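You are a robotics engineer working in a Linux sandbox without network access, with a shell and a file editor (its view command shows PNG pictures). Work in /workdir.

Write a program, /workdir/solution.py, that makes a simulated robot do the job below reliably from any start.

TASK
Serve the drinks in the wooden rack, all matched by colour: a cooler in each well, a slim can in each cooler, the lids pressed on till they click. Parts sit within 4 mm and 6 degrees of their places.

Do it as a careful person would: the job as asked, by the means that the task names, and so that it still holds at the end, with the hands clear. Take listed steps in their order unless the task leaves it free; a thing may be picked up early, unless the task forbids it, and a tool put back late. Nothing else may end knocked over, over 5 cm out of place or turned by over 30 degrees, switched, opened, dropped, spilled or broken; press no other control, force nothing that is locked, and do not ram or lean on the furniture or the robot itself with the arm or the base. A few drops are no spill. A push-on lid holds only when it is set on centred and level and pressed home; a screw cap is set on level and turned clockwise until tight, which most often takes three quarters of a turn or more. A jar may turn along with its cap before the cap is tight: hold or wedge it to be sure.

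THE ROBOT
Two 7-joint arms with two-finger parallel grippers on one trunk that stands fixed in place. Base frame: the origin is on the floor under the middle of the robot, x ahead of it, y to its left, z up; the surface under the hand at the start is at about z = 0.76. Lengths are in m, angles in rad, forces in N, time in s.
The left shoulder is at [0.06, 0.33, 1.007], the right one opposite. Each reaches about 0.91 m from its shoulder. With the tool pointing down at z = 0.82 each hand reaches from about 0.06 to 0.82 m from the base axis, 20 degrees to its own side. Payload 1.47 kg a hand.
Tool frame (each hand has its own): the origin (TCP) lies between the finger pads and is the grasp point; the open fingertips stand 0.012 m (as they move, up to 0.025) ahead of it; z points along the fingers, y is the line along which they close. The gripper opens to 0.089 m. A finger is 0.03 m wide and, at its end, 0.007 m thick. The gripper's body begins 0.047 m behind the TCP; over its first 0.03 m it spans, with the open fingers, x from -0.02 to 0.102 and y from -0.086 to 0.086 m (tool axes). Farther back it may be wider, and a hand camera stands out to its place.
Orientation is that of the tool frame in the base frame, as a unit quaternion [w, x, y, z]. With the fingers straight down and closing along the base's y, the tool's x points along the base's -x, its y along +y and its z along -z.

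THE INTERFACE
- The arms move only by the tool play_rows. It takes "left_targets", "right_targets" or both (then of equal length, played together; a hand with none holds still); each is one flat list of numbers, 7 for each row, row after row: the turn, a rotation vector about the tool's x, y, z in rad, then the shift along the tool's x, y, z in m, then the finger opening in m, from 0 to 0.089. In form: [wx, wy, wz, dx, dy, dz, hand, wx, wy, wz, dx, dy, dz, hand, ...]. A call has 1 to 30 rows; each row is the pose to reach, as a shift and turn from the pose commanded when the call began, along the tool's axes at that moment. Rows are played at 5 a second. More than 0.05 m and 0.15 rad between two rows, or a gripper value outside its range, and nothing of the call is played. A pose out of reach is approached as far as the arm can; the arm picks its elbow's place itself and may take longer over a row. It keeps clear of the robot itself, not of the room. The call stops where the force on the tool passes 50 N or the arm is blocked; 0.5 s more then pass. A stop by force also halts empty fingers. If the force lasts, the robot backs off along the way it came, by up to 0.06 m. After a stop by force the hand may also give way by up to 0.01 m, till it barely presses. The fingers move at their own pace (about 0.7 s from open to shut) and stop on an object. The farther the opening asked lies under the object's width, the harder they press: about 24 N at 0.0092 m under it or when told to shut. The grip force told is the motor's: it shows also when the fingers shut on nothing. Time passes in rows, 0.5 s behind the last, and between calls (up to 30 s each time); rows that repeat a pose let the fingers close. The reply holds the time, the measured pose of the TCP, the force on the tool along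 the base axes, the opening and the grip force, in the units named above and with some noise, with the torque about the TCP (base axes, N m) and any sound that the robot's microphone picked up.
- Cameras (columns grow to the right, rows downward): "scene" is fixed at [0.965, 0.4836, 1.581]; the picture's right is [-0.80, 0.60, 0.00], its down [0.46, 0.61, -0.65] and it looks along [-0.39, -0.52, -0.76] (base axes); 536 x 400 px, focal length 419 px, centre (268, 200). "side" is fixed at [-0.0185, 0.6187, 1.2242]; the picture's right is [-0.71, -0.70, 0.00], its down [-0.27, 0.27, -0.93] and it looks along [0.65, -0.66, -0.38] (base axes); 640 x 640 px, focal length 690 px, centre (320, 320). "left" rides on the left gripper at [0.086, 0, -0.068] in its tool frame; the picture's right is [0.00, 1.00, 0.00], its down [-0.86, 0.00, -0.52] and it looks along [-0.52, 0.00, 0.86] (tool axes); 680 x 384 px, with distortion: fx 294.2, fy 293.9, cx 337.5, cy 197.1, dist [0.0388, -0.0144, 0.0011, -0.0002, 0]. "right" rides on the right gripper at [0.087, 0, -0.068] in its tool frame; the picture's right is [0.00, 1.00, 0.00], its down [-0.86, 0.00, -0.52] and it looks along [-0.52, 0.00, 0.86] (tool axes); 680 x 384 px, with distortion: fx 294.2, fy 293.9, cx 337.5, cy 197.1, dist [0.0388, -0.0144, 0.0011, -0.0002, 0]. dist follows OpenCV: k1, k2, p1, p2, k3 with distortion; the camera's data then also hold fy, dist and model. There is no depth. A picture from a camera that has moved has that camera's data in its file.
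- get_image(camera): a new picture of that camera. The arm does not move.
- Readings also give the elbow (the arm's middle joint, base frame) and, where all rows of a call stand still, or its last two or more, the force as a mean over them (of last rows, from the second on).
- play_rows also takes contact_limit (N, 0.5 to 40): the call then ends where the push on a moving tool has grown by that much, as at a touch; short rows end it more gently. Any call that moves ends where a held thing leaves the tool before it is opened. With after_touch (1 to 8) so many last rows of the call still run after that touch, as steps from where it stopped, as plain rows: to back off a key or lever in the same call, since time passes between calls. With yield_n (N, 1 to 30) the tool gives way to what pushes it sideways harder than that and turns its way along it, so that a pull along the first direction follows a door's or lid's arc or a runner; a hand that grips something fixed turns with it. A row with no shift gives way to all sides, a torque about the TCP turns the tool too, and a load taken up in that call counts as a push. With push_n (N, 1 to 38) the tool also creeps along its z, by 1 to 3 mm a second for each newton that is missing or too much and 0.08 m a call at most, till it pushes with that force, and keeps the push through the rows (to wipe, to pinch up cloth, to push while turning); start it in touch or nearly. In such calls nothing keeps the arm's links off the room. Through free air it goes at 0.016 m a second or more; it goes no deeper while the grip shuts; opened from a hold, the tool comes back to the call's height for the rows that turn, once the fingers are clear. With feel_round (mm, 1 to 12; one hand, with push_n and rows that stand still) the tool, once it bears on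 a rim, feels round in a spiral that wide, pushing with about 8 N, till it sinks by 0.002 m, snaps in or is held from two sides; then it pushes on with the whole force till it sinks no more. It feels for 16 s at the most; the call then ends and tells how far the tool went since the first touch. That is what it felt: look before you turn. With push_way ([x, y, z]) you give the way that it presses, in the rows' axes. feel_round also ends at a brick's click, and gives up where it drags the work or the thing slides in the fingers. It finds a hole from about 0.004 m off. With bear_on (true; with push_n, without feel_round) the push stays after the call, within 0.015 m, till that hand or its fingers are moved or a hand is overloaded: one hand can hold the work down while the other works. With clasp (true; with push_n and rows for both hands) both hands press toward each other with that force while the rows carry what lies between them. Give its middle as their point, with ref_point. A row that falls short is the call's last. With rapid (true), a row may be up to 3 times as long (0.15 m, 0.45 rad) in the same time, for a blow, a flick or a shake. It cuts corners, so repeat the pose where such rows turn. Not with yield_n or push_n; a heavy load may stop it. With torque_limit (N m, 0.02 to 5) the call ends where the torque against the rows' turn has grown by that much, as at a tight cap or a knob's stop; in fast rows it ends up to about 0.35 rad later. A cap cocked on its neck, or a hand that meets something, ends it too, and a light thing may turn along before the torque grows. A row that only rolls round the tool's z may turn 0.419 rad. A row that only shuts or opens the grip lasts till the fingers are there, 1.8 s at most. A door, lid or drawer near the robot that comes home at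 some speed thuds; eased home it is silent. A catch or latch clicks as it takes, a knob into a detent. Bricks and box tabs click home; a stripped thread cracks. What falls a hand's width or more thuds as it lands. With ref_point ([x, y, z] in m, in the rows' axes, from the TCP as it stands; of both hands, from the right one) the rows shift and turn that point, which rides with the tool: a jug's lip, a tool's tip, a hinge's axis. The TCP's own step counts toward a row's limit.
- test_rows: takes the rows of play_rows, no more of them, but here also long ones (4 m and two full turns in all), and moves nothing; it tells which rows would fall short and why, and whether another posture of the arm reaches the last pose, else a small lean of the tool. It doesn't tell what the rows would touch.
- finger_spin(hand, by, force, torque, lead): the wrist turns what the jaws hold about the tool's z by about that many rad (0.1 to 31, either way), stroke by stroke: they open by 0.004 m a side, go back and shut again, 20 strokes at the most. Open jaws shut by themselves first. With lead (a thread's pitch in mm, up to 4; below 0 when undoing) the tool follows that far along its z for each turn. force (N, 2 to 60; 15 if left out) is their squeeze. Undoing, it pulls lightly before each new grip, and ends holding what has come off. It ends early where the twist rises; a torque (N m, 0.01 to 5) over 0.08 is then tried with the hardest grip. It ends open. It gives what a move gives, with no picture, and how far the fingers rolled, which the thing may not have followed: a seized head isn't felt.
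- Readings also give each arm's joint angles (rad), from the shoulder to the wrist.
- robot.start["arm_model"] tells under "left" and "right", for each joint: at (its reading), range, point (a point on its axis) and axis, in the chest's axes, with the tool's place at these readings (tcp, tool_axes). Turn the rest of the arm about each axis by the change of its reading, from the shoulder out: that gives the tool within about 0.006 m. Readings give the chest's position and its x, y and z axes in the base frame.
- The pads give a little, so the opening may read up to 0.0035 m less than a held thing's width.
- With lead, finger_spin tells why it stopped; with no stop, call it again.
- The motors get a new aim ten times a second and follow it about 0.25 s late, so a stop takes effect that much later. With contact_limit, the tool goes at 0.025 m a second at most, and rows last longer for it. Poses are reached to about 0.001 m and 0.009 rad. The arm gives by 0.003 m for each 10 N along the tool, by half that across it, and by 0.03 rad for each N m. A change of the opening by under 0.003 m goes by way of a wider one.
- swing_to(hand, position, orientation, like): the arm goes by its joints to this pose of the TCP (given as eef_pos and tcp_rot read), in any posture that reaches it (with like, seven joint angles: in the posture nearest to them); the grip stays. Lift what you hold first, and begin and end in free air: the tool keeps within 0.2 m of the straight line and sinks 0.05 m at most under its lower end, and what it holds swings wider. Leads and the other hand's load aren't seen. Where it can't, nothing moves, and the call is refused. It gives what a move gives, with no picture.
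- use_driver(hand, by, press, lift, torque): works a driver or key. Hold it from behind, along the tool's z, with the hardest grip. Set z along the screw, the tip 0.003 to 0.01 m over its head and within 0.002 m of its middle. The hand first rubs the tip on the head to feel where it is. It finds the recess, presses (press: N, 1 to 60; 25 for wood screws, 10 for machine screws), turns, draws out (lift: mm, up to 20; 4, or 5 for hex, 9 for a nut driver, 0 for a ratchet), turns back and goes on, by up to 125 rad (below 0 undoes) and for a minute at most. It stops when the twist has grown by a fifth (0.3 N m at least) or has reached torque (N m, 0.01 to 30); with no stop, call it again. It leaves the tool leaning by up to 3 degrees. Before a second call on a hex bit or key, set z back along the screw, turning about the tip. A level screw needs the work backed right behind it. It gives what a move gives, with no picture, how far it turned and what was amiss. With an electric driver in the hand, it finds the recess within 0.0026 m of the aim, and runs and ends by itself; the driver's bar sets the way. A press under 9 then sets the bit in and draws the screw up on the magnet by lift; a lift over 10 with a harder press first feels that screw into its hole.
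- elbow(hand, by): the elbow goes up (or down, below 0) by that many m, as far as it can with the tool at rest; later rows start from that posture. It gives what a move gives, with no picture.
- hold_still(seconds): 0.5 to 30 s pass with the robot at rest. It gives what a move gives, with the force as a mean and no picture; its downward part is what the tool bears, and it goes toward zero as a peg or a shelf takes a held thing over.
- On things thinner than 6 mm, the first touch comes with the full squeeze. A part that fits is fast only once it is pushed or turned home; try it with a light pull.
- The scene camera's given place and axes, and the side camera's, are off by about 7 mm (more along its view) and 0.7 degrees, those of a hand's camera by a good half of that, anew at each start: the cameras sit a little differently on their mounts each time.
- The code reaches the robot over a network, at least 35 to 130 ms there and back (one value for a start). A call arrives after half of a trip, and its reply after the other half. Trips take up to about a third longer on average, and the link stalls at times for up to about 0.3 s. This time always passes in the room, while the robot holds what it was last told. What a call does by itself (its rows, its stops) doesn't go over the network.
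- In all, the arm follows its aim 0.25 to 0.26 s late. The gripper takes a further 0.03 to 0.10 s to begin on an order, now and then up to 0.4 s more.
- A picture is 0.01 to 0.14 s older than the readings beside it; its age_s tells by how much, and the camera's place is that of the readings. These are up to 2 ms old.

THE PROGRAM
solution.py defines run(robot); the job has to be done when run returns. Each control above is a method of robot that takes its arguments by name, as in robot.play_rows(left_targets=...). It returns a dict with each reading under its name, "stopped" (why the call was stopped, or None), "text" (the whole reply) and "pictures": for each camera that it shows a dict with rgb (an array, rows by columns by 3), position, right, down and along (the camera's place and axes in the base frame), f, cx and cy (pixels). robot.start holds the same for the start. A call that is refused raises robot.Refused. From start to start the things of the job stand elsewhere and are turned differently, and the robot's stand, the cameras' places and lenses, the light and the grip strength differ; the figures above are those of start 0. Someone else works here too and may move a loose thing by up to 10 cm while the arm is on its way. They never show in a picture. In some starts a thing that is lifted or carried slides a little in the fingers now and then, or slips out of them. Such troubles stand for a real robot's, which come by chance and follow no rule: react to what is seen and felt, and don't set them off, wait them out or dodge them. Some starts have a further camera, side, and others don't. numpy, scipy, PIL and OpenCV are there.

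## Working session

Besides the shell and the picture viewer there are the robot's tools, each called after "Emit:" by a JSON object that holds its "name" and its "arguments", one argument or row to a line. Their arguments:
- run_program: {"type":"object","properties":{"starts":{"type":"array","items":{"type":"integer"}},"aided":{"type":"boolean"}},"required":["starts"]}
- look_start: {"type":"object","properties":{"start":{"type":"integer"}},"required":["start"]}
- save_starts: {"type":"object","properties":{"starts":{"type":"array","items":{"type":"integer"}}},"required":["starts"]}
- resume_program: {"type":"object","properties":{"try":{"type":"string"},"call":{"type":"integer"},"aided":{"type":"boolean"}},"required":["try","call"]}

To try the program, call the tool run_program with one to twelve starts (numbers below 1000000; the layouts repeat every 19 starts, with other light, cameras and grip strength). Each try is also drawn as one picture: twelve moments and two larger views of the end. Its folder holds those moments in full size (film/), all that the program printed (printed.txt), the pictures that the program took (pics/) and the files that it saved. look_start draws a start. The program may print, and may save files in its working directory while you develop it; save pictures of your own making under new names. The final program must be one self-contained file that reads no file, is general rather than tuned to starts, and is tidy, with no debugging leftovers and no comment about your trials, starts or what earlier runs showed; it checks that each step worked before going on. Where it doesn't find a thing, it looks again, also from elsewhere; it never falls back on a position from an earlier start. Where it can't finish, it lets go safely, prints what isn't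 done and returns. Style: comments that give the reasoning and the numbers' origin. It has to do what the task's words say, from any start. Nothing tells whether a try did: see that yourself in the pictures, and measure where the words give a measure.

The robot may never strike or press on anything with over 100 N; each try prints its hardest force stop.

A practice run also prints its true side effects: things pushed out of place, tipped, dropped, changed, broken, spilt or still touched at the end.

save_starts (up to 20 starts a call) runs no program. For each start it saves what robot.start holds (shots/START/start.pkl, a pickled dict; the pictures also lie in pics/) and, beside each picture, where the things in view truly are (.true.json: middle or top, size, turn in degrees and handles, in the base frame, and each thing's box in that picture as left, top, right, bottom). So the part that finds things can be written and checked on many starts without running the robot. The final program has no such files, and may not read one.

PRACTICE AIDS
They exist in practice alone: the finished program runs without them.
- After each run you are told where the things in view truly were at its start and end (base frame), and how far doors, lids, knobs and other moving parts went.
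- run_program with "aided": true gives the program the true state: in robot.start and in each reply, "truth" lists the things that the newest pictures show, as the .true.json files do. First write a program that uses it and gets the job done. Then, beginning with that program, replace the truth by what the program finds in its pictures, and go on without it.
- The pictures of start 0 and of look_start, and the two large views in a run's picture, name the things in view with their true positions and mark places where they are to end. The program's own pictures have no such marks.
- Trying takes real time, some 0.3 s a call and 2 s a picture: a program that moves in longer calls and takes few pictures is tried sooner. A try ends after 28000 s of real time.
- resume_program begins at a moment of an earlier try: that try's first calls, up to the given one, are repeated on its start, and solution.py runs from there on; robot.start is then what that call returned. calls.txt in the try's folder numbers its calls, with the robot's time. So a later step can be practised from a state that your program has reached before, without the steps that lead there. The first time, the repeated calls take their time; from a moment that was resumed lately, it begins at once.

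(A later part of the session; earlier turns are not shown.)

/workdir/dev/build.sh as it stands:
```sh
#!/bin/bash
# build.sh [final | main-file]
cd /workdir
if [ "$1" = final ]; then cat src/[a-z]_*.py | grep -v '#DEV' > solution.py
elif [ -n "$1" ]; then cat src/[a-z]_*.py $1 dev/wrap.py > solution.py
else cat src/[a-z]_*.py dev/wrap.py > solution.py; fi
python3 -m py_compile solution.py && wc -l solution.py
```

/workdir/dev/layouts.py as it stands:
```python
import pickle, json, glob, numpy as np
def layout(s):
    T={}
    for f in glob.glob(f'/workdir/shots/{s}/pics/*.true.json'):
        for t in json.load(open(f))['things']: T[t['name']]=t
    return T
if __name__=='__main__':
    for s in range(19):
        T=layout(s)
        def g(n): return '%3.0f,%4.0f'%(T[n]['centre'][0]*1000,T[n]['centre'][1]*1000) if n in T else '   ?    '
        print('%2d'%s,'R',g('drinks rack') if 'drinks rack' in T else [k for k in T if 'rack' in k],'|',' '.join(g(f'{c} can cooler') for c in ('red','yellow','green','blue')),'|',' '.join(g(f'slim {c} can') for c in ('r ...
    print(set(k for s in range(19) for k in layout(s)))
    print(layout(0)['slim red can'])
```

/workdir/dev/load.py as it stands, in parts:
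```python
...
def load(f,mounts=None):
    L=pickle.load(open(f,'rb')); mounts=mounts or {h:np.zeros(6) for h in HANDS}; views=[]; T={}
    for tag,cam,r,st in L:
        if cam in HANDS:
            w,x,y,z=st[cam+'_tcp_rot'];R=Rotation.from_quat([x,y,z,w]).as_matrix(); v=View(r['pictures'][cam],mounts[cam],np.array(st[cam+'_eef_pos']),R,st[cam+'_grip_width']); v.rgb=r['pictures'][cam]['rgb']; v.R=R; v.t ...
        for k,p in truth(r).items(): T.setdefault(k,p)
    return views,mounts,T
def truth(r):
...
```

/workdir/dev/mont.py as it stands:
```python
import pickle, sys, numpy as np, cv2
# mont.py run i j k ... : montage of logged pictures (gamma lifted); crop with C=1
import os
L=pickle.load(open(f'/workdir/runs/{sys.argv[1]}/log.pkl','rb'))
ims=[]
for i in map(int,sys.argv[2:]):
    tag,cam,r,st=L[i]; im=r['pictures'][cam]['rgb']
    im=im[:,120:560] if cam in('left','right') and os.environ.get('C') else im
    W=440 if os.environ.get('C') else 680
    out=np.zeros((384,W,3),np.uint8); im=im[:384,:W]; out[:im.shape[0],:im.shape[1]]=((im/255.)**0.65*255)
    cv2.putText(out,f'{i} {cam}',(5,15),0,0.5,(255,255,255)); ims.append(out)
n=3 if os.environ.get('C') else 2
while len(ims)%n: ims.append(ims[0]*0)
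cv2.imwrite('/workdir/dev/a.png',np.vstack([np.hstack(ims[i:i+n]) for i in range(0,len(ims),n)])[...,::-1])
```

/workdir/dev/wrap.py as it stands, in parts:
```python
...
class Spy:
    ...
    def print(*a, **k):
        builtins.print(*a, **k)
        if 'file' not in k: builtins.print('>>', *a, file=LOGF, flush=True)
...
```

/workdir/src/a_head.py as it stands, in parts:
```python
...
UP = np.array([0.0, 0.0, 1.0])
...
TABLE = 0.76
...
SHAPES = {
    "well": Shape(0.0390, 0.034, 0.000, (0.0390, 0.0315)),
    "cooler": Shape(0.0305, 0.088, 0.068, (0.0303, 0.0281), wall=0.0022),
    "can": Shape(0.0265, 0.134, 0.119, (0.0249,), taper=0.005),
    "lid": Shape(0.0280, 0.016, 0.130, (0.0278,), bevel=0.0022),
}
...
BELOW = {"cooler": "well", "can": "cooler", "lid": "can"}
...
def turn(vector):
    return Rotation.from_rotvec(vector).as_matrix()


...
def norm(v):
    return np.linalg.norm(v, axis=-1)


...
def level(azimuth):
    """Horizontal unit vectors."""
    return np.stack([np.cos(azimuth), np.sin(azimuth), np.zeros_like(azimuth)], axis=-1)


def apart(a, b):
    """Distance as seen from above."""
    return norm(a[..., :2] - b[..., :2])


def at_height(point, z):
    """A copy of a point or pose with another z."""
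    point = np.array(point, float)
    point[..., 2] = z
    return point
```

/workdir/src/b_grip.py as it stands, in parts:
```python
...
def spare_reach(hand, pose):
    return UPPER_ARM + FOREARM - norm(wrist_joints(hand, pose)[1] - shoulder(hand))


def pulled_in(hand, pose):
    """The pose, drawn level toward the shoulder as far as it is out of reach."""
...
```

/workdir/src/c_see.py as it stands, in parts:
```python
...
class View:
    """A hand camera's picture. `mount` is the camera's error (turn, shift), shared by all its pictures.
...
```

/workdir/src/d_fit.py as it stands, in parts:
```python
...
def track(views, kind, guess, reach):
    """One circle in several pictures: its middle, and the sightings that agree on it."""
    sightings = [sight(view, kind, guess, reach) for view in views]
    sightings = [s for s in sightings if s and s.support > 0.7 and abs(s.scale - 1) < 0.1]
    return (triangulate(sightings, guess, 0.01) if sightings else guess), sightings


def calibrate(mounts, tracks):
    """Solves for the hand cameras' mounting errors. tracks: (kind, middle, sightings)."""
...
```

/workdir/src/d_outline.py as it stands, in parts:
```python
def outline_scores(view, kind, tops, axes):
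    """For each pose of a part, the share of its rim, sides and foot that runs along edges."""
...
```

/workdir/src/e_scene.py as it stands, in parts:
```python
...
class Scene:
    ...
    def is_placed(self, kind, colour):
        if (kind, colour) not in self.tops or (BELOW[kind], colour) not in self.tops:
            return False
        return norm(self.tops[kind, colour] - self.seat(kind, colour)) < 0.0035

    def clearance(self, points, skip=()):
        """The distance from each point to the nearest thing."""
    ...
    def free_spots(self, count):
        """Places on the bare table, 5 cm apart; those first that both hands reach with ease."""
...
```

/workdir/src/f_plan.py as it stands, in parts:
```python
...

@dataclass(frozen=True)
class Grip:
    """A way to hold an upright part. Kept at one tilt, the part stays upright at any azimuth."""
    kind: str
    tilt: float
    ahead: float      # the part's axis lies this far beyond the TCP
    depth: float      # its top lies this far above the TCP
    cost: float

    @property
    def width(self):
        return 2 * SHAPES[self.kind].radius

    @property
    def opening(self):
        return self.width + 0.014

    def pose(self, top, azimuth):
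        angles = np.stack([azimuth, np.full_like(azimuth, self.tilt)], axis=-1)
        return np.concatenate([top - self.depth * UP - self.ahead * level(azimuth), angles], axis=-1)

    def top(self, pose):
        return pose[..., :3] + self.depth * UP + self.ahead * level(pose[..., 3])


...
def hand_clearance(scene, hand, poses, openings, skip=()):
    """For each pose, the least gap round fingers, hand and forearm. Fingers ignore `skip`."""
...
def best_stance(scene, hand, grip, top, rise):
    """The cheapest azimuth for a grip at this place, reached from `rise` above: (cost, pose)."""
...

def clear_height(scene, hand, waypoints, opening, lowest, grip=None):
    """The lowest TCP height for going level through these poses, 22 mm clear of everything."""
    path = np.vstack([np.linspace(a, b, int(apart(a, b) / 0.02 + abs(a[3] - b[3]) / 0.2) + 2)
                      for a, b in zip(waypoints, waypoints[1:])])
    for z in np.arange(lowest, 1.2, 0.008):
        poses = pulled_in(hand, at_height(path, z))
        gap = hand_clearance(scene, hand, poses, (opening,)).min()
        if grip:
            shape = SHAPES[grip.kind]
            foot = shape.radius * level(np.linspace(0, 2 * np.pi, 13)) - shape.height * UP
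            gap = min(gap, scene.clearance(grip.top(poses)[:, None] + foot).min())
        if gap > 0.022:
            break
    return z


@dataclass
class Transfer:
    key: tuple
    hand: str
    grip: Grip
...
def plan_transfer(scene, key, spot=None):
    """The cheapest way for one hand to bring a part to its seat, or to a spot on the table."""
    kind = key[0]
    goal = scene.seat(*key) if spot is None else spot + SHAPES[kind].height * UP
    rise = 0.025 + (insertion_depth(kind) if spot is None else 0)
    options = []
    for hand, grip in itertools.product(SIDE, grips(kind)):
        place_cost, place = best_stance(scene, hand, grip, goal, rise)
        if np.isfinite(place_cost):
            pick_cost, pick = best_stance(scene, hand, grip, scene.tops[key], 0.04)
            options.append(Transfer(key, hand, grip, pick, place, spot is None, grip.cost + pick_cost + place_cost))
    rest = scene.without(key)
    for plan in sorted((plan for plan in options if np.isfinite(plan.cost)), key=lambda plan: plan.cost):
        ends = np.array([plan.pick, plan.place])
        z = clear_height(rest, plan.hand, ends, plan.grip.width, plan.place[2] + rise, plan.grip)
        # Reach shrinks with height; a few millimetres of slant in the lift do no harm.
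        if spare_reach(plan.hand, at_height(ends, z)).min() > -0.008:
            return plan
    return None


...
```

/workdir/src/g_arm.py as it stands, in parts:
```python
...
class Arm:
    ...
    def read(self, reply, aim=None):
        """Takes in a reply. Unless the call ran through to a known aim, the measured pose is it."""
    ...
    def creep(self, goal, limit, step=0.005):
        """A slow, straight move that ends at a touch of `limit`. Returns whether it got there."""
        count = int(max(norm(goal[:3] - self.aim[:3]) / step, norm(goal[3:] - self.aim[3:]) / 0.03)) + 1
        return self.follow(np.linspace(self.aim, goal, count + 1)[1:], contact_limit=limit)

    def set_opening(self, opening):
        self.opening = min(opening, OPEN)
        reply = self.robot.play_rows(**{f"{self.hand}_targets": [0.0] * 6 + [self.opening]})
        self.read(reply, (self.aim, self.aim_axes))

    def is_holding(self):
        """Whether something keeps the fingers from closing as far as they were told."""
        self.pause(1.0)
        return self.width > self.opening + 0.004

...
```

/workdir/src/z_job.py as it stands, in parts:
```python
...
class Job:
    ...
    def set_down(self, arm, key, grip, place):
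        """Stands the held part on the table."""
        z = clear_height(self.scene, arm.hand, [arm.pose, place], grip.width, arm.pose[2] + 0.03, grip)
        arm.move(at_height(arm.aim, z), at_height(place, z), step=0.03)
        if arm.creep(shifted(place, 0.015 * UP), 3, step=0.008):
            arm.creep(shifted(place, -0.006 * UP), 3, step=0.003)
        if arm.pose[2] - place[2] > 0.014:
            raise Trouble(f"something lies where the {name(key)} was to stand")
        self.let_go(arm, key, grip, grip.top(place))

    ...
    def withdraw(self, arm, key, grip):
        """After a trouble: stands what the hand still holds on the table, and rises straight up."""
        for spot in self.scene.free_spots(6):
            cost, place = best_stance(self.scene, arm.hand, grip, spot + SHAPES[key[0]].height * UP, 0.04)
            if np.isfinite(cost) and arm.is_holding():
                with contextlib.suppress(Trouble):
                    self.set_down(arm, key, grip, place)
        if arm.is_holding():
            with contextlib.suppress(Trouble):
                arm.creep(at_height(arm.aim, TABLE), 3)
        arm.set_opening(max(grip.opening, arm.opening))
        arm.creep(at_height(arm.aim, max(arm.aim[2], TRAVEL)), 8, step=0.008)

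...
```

View /workdir/dev/a.png

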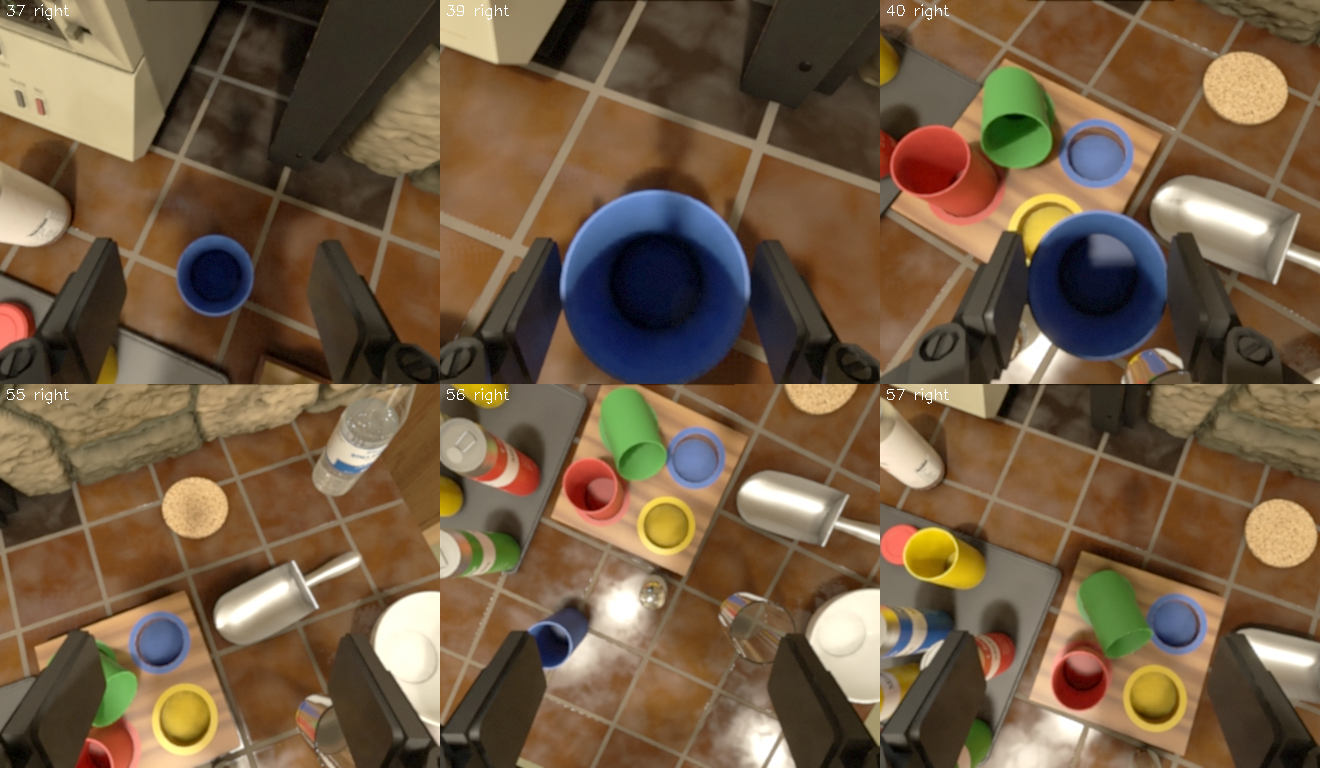

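```bash
cd /workdir; cat > dev/inhand.py <<'EOF'
# in-hand pictures with truth -> dev/inhand.pkl
from load import *
import re,os
out=[]
for f in sorted(glob.glob('runs/010_*')+glob.glob('runs/011_*')):
    views,mounts,T=load(f+'/log.pkl'); 
    calibrate(list(mounts.values()),[(k[0],*track(views[:22],k[0],p-SHAPES[k[0]].bevel*UP,0.008)) for k,p in T.items()])
    for i,v in enumerate(views):
        if v.st[v.hand+'_finger_force']>10 and v.st[v.hand+'_grip_width']>0.05:
            prev=views[i-1]
            ks=[k for k,p in v.truth.items() if k[0]!='well' and norm(p-v.tcp)<0.04]
            if not ks or ks[0] not in prev.truth: continue
            key=ks[0]; az=lambda R:np.arctan2(R[0,1],-R[1,1])
            rel0=turn([0,0,-az(prev.R)])@(prev.truth[key]-prev.tcp); rel=turn([0,0,-az(v.R)])@(v.truth[key]-v.tcp)
            out.append(dict(run=f[5:],i=i,key=key,rel0=rel0,rel=rel,width=v.st[v.hand+'_grip_width'],pic=dict(rgb=v.rgb,f=v.focal[0],fy=v.focal[1],cx=v.middle[0],cy=v.middle[1],dist=v.dist),mount=v.mount.copy(),tcp=v.tcp,R=v.R))
pickle.dump(out,open('dev/inhand.pkl','wb')); print(len(out))
EOF
python3 dev/inhand.py
cat > dev/t13.py <<'EOF'
from load import *
D=pickle.load(open('dev/inhand.pkl','rb'))
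for d in D: d['v']=View(d['pic'],d['mount'],d['tcp'],d['R'],d['width'])
for X,P in (([0],[0]),([-0.002,-0.001,0,0.001,0.002],[0]),([-0.002,-0.001,0,0.001,0.002],[-0.06,-0.03,0,0.03,0.06])):
  print(X,P)
  for kind in BELOW:
    R=[]
    for d in D:
        if d['key'][0]!=kind: continue
        out=level(np.arctan2(d['R'][0,1],-d['R'][1,1])); top=d['tcp']+d['rel0'][0]*out+d['rel0'][2]*UP
        s=np.array(list(itertools.product(np.arange(-0.003,d['rel0'][2]+0.025,0.001),X,P)))
        sc=outline_scores(d['v'],kind,top-s[:,:1]*UP+s[:,1:2]*out,UP+s[:,2:]*out)
        b=s[sc.argmax()]; true=d['rel0'][2]-d['rel'][2]; R.append([(b[0]-true)*1000,sc.max()])
        if len(X)>1 and len(P)==1 and (abs(R[-1][0])>4 or true>0.004): print('     ',d['run'],d['i'],kind,'true %.1f found %.1f score %.2f'%(true*1000,b[0]*1000,sc.max()))
    R=np.array(R); print('  ',kind,len(R),'err,score: mean',R.mean(0),'sd',R.std(0),'min',R.min(0),'max',R.max(0))
EOF
python3 dev/t13.py; for r in 011_start101 011_start103; do grep -B4 -A3 "left the tool" runs/$r/log.txt | grep -v "^   e" | sed -e 's/ e[01]\.[0-9]* q\[[^]]*\]//' -e 's/  */ /g' | cut -c1-200 | grep -E " [RL] "|head -4; done
```

```text
198
[0] [0]
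   cooler 68 err,score: mean [-0.11  0.66] sd [3.27 0.1 ] min [-6.    0.36] max [8.6  0.82]
   can 63 err,score: mean [-0.83  0.63] sd [1.38 0.06] min [-3.2   0.46] max [2.3  0.81]
   lid 67 err,score: mean [0.52 0.68] sd [2.65 0.12] min [-3.8   0.31] max [18.4   0.85]
[-0.002, -0.001, 0, 0.001, 0.002] [0]
      010_start41 49 cooler true -0.5 found 4.0 score 0.73
      010_start41 61 cooler true -0.5 found 6.0 score 0.81
      010_start45 24 cooler true 0.1 found 5.0 score 0.83
      010_start45 28 cooler true 0.9 found 7.0 score 0.81
      010_start45 36 cooler true 0.1 found 7.0 score 0.79
      010_start46 28 cooler true -0.3 found 5.0 score 0.77
      011_start100 25 cooler true -0.1 found 4.0 score 0.80
      011_start100 35 cooler true -0.1 found 5.0 score 0.70
      011_start101 30 cooler true -1.0 found 5.0 score 0.79
      011_start102 25 cooler true -0.3 found 4.0 score 0.74
      011_start102 30 cooler true -0.2 found 6.0 score 0.79
      011_start102 40 cooler true 27.4 found 36.0 score 0.80
      011_start102 71 cooler true 0.4 found 6.0 score 0.78
      011_start104 30 cooler true 7.0 found 4.0 score 0.68
      011_start104 64 cooler true 6.4 found 10.0 score 0.64
      011_start105 40 cooler true 0.3 found 5.0 score 0.72
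      011_start106 59 cooler true 0.5 found 5.0 score 0.79
      011_start106 64 cooler true -0.3 found 4.0 score 0.78
      011_start107 35 cooler true -0.2 found 12.0 score 0.70
      011_start108 40 cooler true -0.3 found 4.0 score 0.72
      011_start109 25 cooler true -0.7 found 4.0 score 0.81
      011_start109 45 cooler true -0.4 found 5.0 score 0.76
   cooler 68 err,score: mean [2.08 0.75] sd [3.21 0.05] min [-3.2   0.61] max [12.2   0.83]
      010_start41 69 can true 7.4 found 7.0 score 0.74
      010_start41 73 can true -1.2 found 4.0 score 0.72
      011_start100 79 can true 10.8 found 14.0 score 0.71
      011_start104 84 can true 0.1 found 6.0 score 0.61
      011_start106 79 can true -0.3 found 5.0 score 0.64
   can 63 err,score: mean [0.83 0.66] sd [1.89 0.06] min [-2.9   0.49] max [5.9  0.81]
      010_start41 101 lid true 0.8 found 7.0 score 0.34
      010_start42 93 lid true -0.4 found 5.0 score 0.80
      010_start43 96 lid true 0.6 found 15.0 score 0.39
      010_start45 81 lid true 6.9 found 8.0 score 0.68
      010_start45 93 lid true -0.3 found 5.0 score 0.78
      011_start104 104 lid true 1.4 found 7.0 score 0.76
      011_start107 80 lid true 0.0 found 7.0 score 0.80
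      011_start108 80 lid true -0.8 found 6.0 score 0.76
   lid 67 err,score: mean [1.12 0.71] sd [2.63 0.1 ] min [-2.4   0.34] max [14.4   0.85]
[-0.002, -0.001, 0, 0.001, 0.002] [-0.06, -0.03, 0, 0.03, 0.06]
   cooler 68 err,score: mean [2.08 0.76] sd [3.15 0.05] min [-3.3   0.61] max [12.2   0.83]
   can 63 err,score: mean [0.88 0.67] sd [3.09 0.06] min [-3.8   0.49] max [14.1   0.81]
   lid 67 err,score: mean [1.94 0.72] sd [2.62 0.1 ] min [-1.8   0.38] max [17.4   0.85]
156 R 8 t314 [563.2 13.1 881.9] az34 t9.8 F [0. 0.5 0.3] g67.3/0 {'contact_limit': 5} [yellow can rel [ 0.9 1.7 17.1] tilt 0]
158 R 1 t315 [562.8 14.2 881.8] az34 t9.9 F [-0.2 0.1 1.1] g52.9/28 [yellow can rel [ 0.6 0.5 17.2] tilt 0]
159 R 26 t320 [ 604.6 -197.7 1029.4] az13 t10.1 F [-1.1 -0.8 0.7] g41.1/0 stopped in row 20 (right hand): the held thing left the tool; the commanded pose is now the measured one ['heard: thud'] 
160 R 0 t321 [ 604.3 -194.6 1029.2] az14 t10.0 F [-0.1 -0.1 -0.8] g41.1/0 {'seconds': 1.0} 
198 R 8 t405 [640.7 21.9 881.2] az46 t20.0 F [ 0.6 -0.6 0.1] g66.8/0 {'contact_limit': 5} [blue can rel [ 0.3 -0.1 17.8] tilt 0]
200 R 1 t406 [640.7 21.7 881.4] az46 t20.0 F [-0.4 -1.1 0.2] g53.1/28 [blue can rel [ 0.4 -0. 17.6] tilt 0]
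201 R 27 t409 [ 641.1 20.6 1044.2] az46 t20.0 F [-0.4 -0.3 -0.3] g40.7/0 stopped in row 11 (right hand): the held thing left the tool; the commanded pose is now the measured one 
202 R 0 t411 [ 641. 20.7 1044.4] az46 t20.1 F [ 0. -0.5 0.5] g40.7/0 {'seconds': 1.0} 
```

```bash
cd /workdir; python3 - <<'EOF'
import pickle
for run,nm in (('011_start101','slim yellow can'),('011_start103','slim blue can')):
  L=pickle.load(open(f'runs/{run}/log.pkl','rb'))
  last=None
  for i,(n,cam,r,st) in enumerate(L):
    for t in r.get('truth',[]):
        if t['name']==nm:
            c=(t['centre'],t['tilt'],t['yaw'])
            if c!=last: print(run,i,n,c); last=c
EOF
grep -E "^(159|160|161|162) " runs/011_start101/calls.txt | cut -c1-200; C=1 python3 dev/mont.py 011_start101 53 54 63 64 72 75
```

```text
011_start101 0 4 ([0.563, 0.015, 0.832], 0, -96.0)
011_start101 55 171 ([0.604, -0.203, 0.827], 0, -111.0)
011_start101 80 224 ([0.622, -0.288, 0.953], 0, -119.0)
011_start101 81 231 ([0.694, -0.282, 0.846], 0, -120.0)
011_start103 0 4 ([0.641, 0.022, 0.832], 0, -66.0)
011_start103 74 213 ([0.644, 0.021, 0.832], 0, -63.0)
011_start103 99 266 ([0.737, -0.282, 0.995], 0, -105.0)
011_start103 100 273 ([0.794, -0.279, 0.846], 0, -105.0)
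159 319.8 s play_rows
160 321.4 s hold_still
161 322.9 s hold_still
162 324.5 s hold_still
```

View /workdir/dev/a.png

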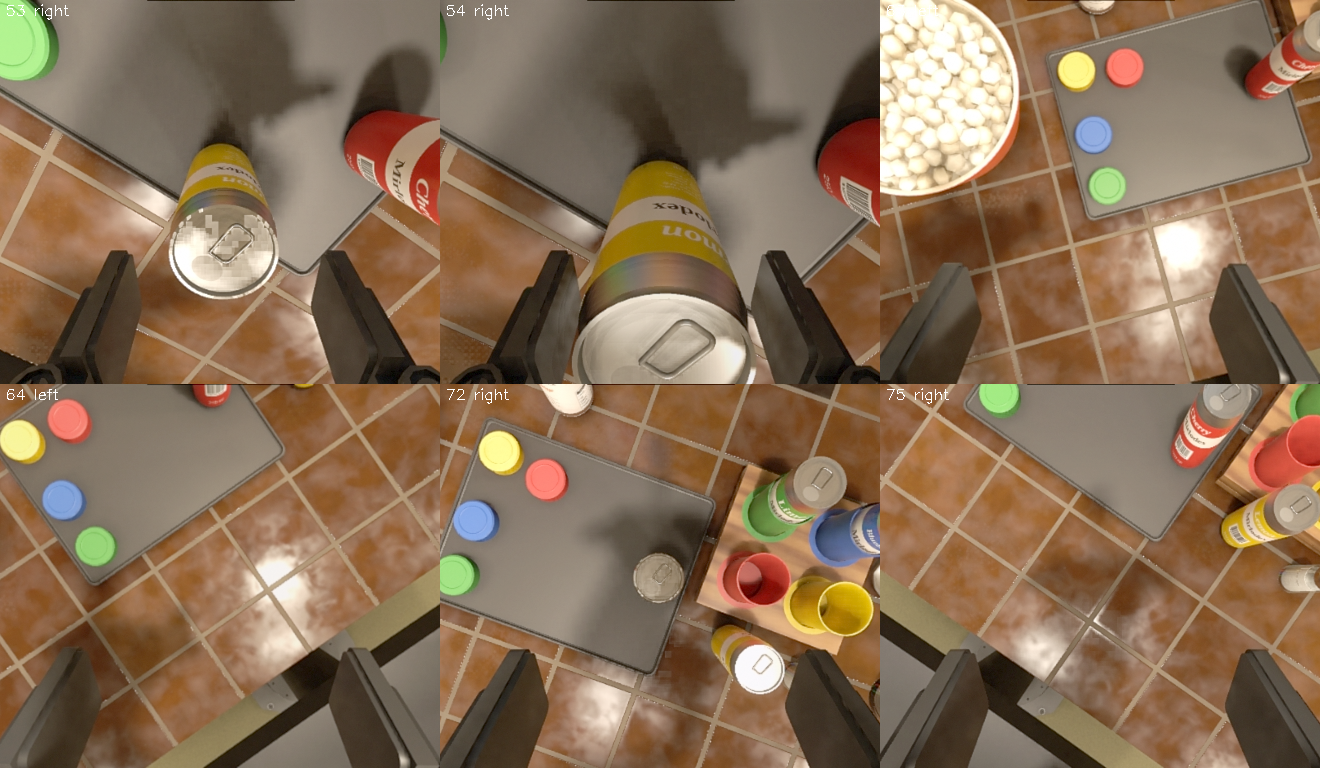

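```bash
cd /workdir; python3 - <<'EOF'
s=open('src/f_plan.py').read()
s=s.replace('''    def pose(self, top, azimuth):''','''    @property
    def slack(self):
        """How far the part can slide down and still be held: the pads end 22 mm under the TCP."""
        return self.depth + 0.022

    def pose(self, top, azimuth):''')
a=s.index("def clear_height"); b=s.index("@dataclass\nclass Transfer")
s=s[:a]+'''def clear_height(scene, hand, waypoints, opening, lowest, grip=None):
    """The lowest TCP height for going level through these poses.

    The hand stays 22 mm clear of everything, and what it holds 8 mm, however far it may slide.
    """
    path = np.vstack([np.linspace(a, b, int(apart(a, b) / 0.02 + abs(a[3] - b[3]) / 0.2) + 2)
                      for a, b in zip(waypoints, waypoints[1:])])
    for z in np.arange(lowest, 1.2, 0.005):
        poses = pulled_in(hand, at_height(path, z))
        clear = hand_clearance(scene, hand, poses, (opening,)).min() > 0.022
        if clear and grip:
            shape = SHAPES[grip.kind]
            foot = shape.radius * level(np.linspace(0, 2 * np.pi, 13)) - (shape.height + grip.slack) * UP
            clear = scene.clearance(grip.top(poses)[:, None] + foot).min() > 0.008
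        if clear:
            break
    return z


'''+s[b:]
s=s.replace('''        # Reach shrinks with height; a few millimetres of slant in the lift do no harm.
        if spare_reach(plan.hand, at_height(ends, z)).min() > -0.008:''','''        # Reach shrinks with height. The lift may slant once the part is above its neighbours.
        if spare_reach(plan.hand, at_height(ends, z - plan.grip.slack)).min() > -0.003:''')
open('src/f_plan.py','w').write(s)

s=open('src/e_scene.py').read()
s=s.replace('''        return norm(self.tops[kind, colour] - self.seat(kind, colour)) < 0.0035
''','''        # Only its seat holds a part at this height. Sideways, the rack may have been nudged
        # since the part below was last seen.
        top, seat = self.tops[kind, colour], self.seat(kind, colour)
        return apart(top, seat) < 0.01 and abs(top[2] - seat[2]) < 0.0035
''')
open('src/e_scene.py','w').write(s)

s=open('src/z_job.py').read()
s=s.replace("if arm.pose[2] - place[2] > 0.014:","if arm.pose[2] - place[2] > grip.slack + 0.003:")
a=s.index("        for spot in self.scene.free_spots(6):"); b=s.index("        arm.set_opening(max(grip.opening")
s=s[:a]+'''        stances = (best_stance(self.scene, arm.hand, grip, spot + SHAPES[key[0]].height * UP, 0.04)
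                   for spot in self.scene.free_spots(6))
        places = [place for cost, place in stances if np.isfinite(cost)][:3]
        while arm.is_holding():
            with contextlib.suppress(Trouble):
                if places:
                    self.set_down(arm, key, grip, places.pop(0))
                else:
                    arm.creep(at_height(arm.aim, TABLE), 3)
                    break
'''+s[b:]
open('src/z_job.py','w').write(s)
EOF
cat dev/t5.py; python3 - <<'EOF'
import pickle
st=pickle.load(open('/workdir/shots/0/start.pkl','rb'))
for h in ('left','right'): print([ (round(j['range'][0],2),round(j['range'][1],2)) for j in st['arm_model'][h]['joints']] if 'joints' in st['arm_model'][h] else st['arm_model'][h])
EOF
```

```text
from load import *
from layouts import layout
def synth(s):
    L=layout(s); T=truth({'truth':list(L.values())})
    g=ground_grid(*AREA,CELL); H=np.full(g.shape[:2],TABLE); H[g[...,0]<0.34]=np.nan
    r=np.array(L['drinks rack']['centre']); ty=L['serving tray']['centre'][1] if 'serving tray' in L else r[1]+0.29
    H[(abs(g[...,0]-r[0])<0.105)&(abs(g[...,1]-r[1])<0.105)]=RACK
    for c,rad,z in (((0.715,r[1]+0.617),0.128,0.895),((0.855,ty+0.075),0.038,0.885),((0.59,r[1]-0.08),0.024,0.85),((0.61,r[1]-0.22),0.04,0.85)): H[apart(g,np.array(c))<rad]=z
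    H[(g[...,0]>0.965)]=0.85
    return Scene(T,H)
def simulate(sc):
    out=[]
    for kind in BELOW:
        while True:
            keys=[(kind,c) for c in COLOURS if not sc.is_placed(kind,c)]
            if not keys: break
            t=time.time(); p=choose_transfer(sc,keys)
            gap=hand_clearance(sc,p.hand,p.pick[None],(p.grip.width,p.grip.opening),[p.key])[0]
            s=f"{p.key[1][0]}{p.key[0][:2]}:{p.hand[0].upper()}{np.degrees(p.grip.tilt):.0f}"
            if p.cost>7 or gap<0.009: s+=f"(c{p.cost:.0f} g{gap*1000:.0f} a{p.grip.ahead*1000:.0f} d{p.grip.depth*1000:.0f} r{spare_reach(p.hand,p.pick)*1000:.0f})"
            if not p.to_seat: s+='>%.2f,%.2f'%tuple(p.place[:2])
            out.append(s); sc.tops[p.key]=p.grip.top(p.place)
            if len(out)>24: return out
    return out
if __name__=='__main__':
  for s in (map(int,sys.argv[1:]) if sys.argv[1:] else range(19)):
    t=time.time()
    try: print(s,' '.join(simulate(synth(s))),'%.0fs'%(time.time()-t))
    except Trouble as e: print(s,e)
{'at': [0.67823, -0.30788, -0.26407, 2.16386, -0.08273, 1.27653, -2.69165], 'range': [[-3.05433, 3.05433], [-2.02458, 2.05949], [-3.05433, 3.05433], [-0.05236, 3.15905], [-3.05433, 3.05433], [-1.65806, 3.10669], [-3.05433, 3.05433]], 'point': [[0.06, 0.33, 0.0], [0.06, 0.33, 0.0], [-0.0091, 0.3857, 0.2792], [0.0371, 0.3661, 0.2946], [0.3552, 0.2195, 0.2691], [0.3552, 0.2195, 0.2691], [0.4236, 0.1865, 0.1721]], 'axis': [[0.0, 0.0, -1.0], [0.6274, 0.7787, 0.0], [0.236, -0.1902, -0.953], [0.4119, 0.9078, -0.0791], [-0.8617, 0.4163, 0.2901], [0.435, 0.9004, 0.0], [0.0001, -0.0001, 1.0]], 'slides': [False, False, False, False, False, False, False], 'tcp': [0.4236, 0.1865, 0.0223], 'tool_axes': [[-1.0, 0.0001, 0.0001], [0.0001, 1.0, 0.0001], [-0.0001, 0.0001, -1.0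]]}
{'at': [0.99711, -0.4297, -0.34016, 2.02092, -0.13945, 1.52891, -2.44957], 'range': [[-3.05433, 3.05433], [-2.02458, 2.05949], [-3.05433, 3.05433], [-0.05236, 3.15905], [-3.05433, 3.05433], [-1.65806, 3.10669], [-3.05433, 3.05433]], 'point': [[0.06, -0.33, 0.0], [0.06, -0.33, 0.0], [-0.0062, -0.4325, 0.2664], [0.0329, -0.4042, 0.287], [0.3058, -0.1922, 0.3493], [0.3058, -0.1922, 0.3493], [0.3643, -0.1437, 0.2523]], 'axis': [[0.0, 0.0, 1.0], [-0.8399, 0.5427, 0.0], [-0.2261, -0.3499, 0.9091], [-0.6272, 0.7663, 0.1389], [0.7694, 0.6374, -0.0419], [-0.6379, 0.7701, 0.0], [0.0, 0.0001, -1.0]], 'slides': [False, False, False, False, False, False, False], 'tcp': [0.3643, -0.1437, 0.1025], 'tool_axes': [[-1.0, 0.0003, 0.0], [0.0003, 1.0, 0.0001], [0.0, 0.0001, -1.0]]}
```

```bash
cd /workdir; sed -i 's/return Scene(T,H)/return Scene(T,H,np.ones(H.shape,bool))/' dev/t5.py; (python3 dev/t5.py 0 1 2 3 4 5 6 7 8 9 > /tmp/a.txt &  python3 dev/t5.py 10 11 12 13 14 15 16 17 18 > /tmp/b.txt; wait); cat /tmp/a.txt /tmp/b.txt | sed -e 's/ a[0-9]* d-*[0-9]*//g'
```

```text
0 bco:R20 gco:L42 rco:L20 yco:L42 bca:R20 gca:R28 rca:R10 yca:R10 gli:R23 rli:L23 yli:L30 bli:L16>0.50,0.00 bli:R16 7s
1 bco:R20 gco:L42 rco:R10 yco:L28 bca:R20 gca:R28 yca:R10 rca:R10 gli:R30 rli:L23 yli:L30 bli:L8>0.50,0.00 bli:R16 6s
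2 gco:R20 rco:R10 bco:R20(c4 g8 r54) yco:L42 gca:R20 bca:R20 yca:R10 rca:R10 gli:R16 bli:R30 rli:L23 yli:L37(c9 g15 r152) 6s
3 gco:R20 rco:R10 yco:R20 gli:L8>0.40,0.00 bco:L47(c12 g10 r2)>0.47,0.17 bco:R10 gca:R20 bca:R20 yca:R10 rca:R10 gli:R16 bli:R23 rli:R23 yli:R37(c9 g15 r9) 25s
4 gco:L28 rco:L10 yco:L20 bco:L35(c10 g9 r18) gca:L28 bca:R35 rca:L10 yca:R20 gli:L23 rli:L8 yli:L23 bli:L37(c7 g27 r262) 11s
5 gco:R20 bco:R42 rco:R10 yco:L42(c7 g14 r32) bca:R20 gca:R28 yca:R10 rca:R10 gli:R23 bli:R30 rli:L30 yli:L-18(c7 g20 r26)>0.50,0.00 yli:R8 12s
6 bco:R10 gco:R28 rco:R10 yco:R42 gca:R20 bca:R20 yca:R10 rca:R10 gli:R16 bli:R23 rli:R30 yli:L16>0.50,0.00 yli:R8 11s
7 gco:R20 rco:L20 bco:R47 yco:R28 gca:R20 bca:R20 yca:R10 rca:R10 gli:R16 bli:R30 rli:L23 yli:L37(c9 g14 r126) 12s
8 bco:R10 gco:R20 rco:R10 yco:R20 gca:R20 bca:R20 yca:R10 rca:R10 gli:R16 bli:R23 rli:R30 yli:R37(c10 g15 r5) 13s
9 bco:R20 rco:R10 gco:R20 yco:R28 bca:R20 gca:R28 yca:R10 rca:R10 gli:R30 bli:R30 rli:L23 yli:L37(c9 g15 r139) 12s
10 bco:R20 gco:R20 rco:R10 yco:R20(c4 g8 r54) bca:R20 gca:R20 yca:R10 rca:R10 gli:R23 bli:R23 rli:R23 yli:R37(c8 g25 r12) 6s
11 gco:R20 rco:L28 bco:R42 yco:R28 bca:R20 gca:R20 yca:R10 rca:R10 gli:R23 bli:R30 rli:L23 yli:L37(c10 g15 r126) 6s
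12 gco:R20 rco:R10 bco:R42 yco:R28(c8 g7 r35) bca:R20 gca:R28 yca:R10 rca:R10 gli:R23 rli:L23 bli:R37(c7 g15 r19) yli:L37(c9 g15 r139) 6s
13 bco:R20 gco:R28 rco:R10 yco:R42 bca:R20 gca:R28 yca:R10 rca:R10 gli:R23 bli:R37(c7 g24 r25) rli:L23 yli:L37(c10 g15 r136) 6s
14 gco:R20 rco:R10 bco:R47(c7 g16 r7) yco:L42(c7 g14 r31) bca:R20 gca:R28 yca:R10 rca:R10 gli:R23 bli:R37(c7 g13 r21) rli:L30 yli:L-9>0.50,0.00 yli:R8 6s
15 bco:R20 gco:L42 rco:L20 yco:L28 gca:R28 bca:R20 yca:R10 rca:R10 rli:L23 gli:L37(c8 g16 r365) yli:L30 bli:L8>0.50,0.00 bli:R16 14s
16 gco:R20 bco:R10 rco:R10 yco:R20 bca:R20 gca:R28 rca:R10 yca:R10 gli:R23 bli:R30 rli:L23 yli:L37(c9 g15 r140) 12s
17 gco:L42 rco:L20 yco:L28 bco:R47(c12 g13 r3) bca:R20 gca:R28 yca:R10 rca:R10 gli:R23 rli:L23 yli:L30 bli:L8>0.50,0.00 bli:R16 10s
18 bco:R20 gco:L42 rco:L20 yco:L42 gca:R28 bca:R28 yca:R10 rca:R10 gli:R23 rli:L23 yli:L30 bli:L16>0.50,0.00 bli:R16 12s
```

```bash
cd /workdir; dev/build.sh
```

```text
1344 solution.py
```

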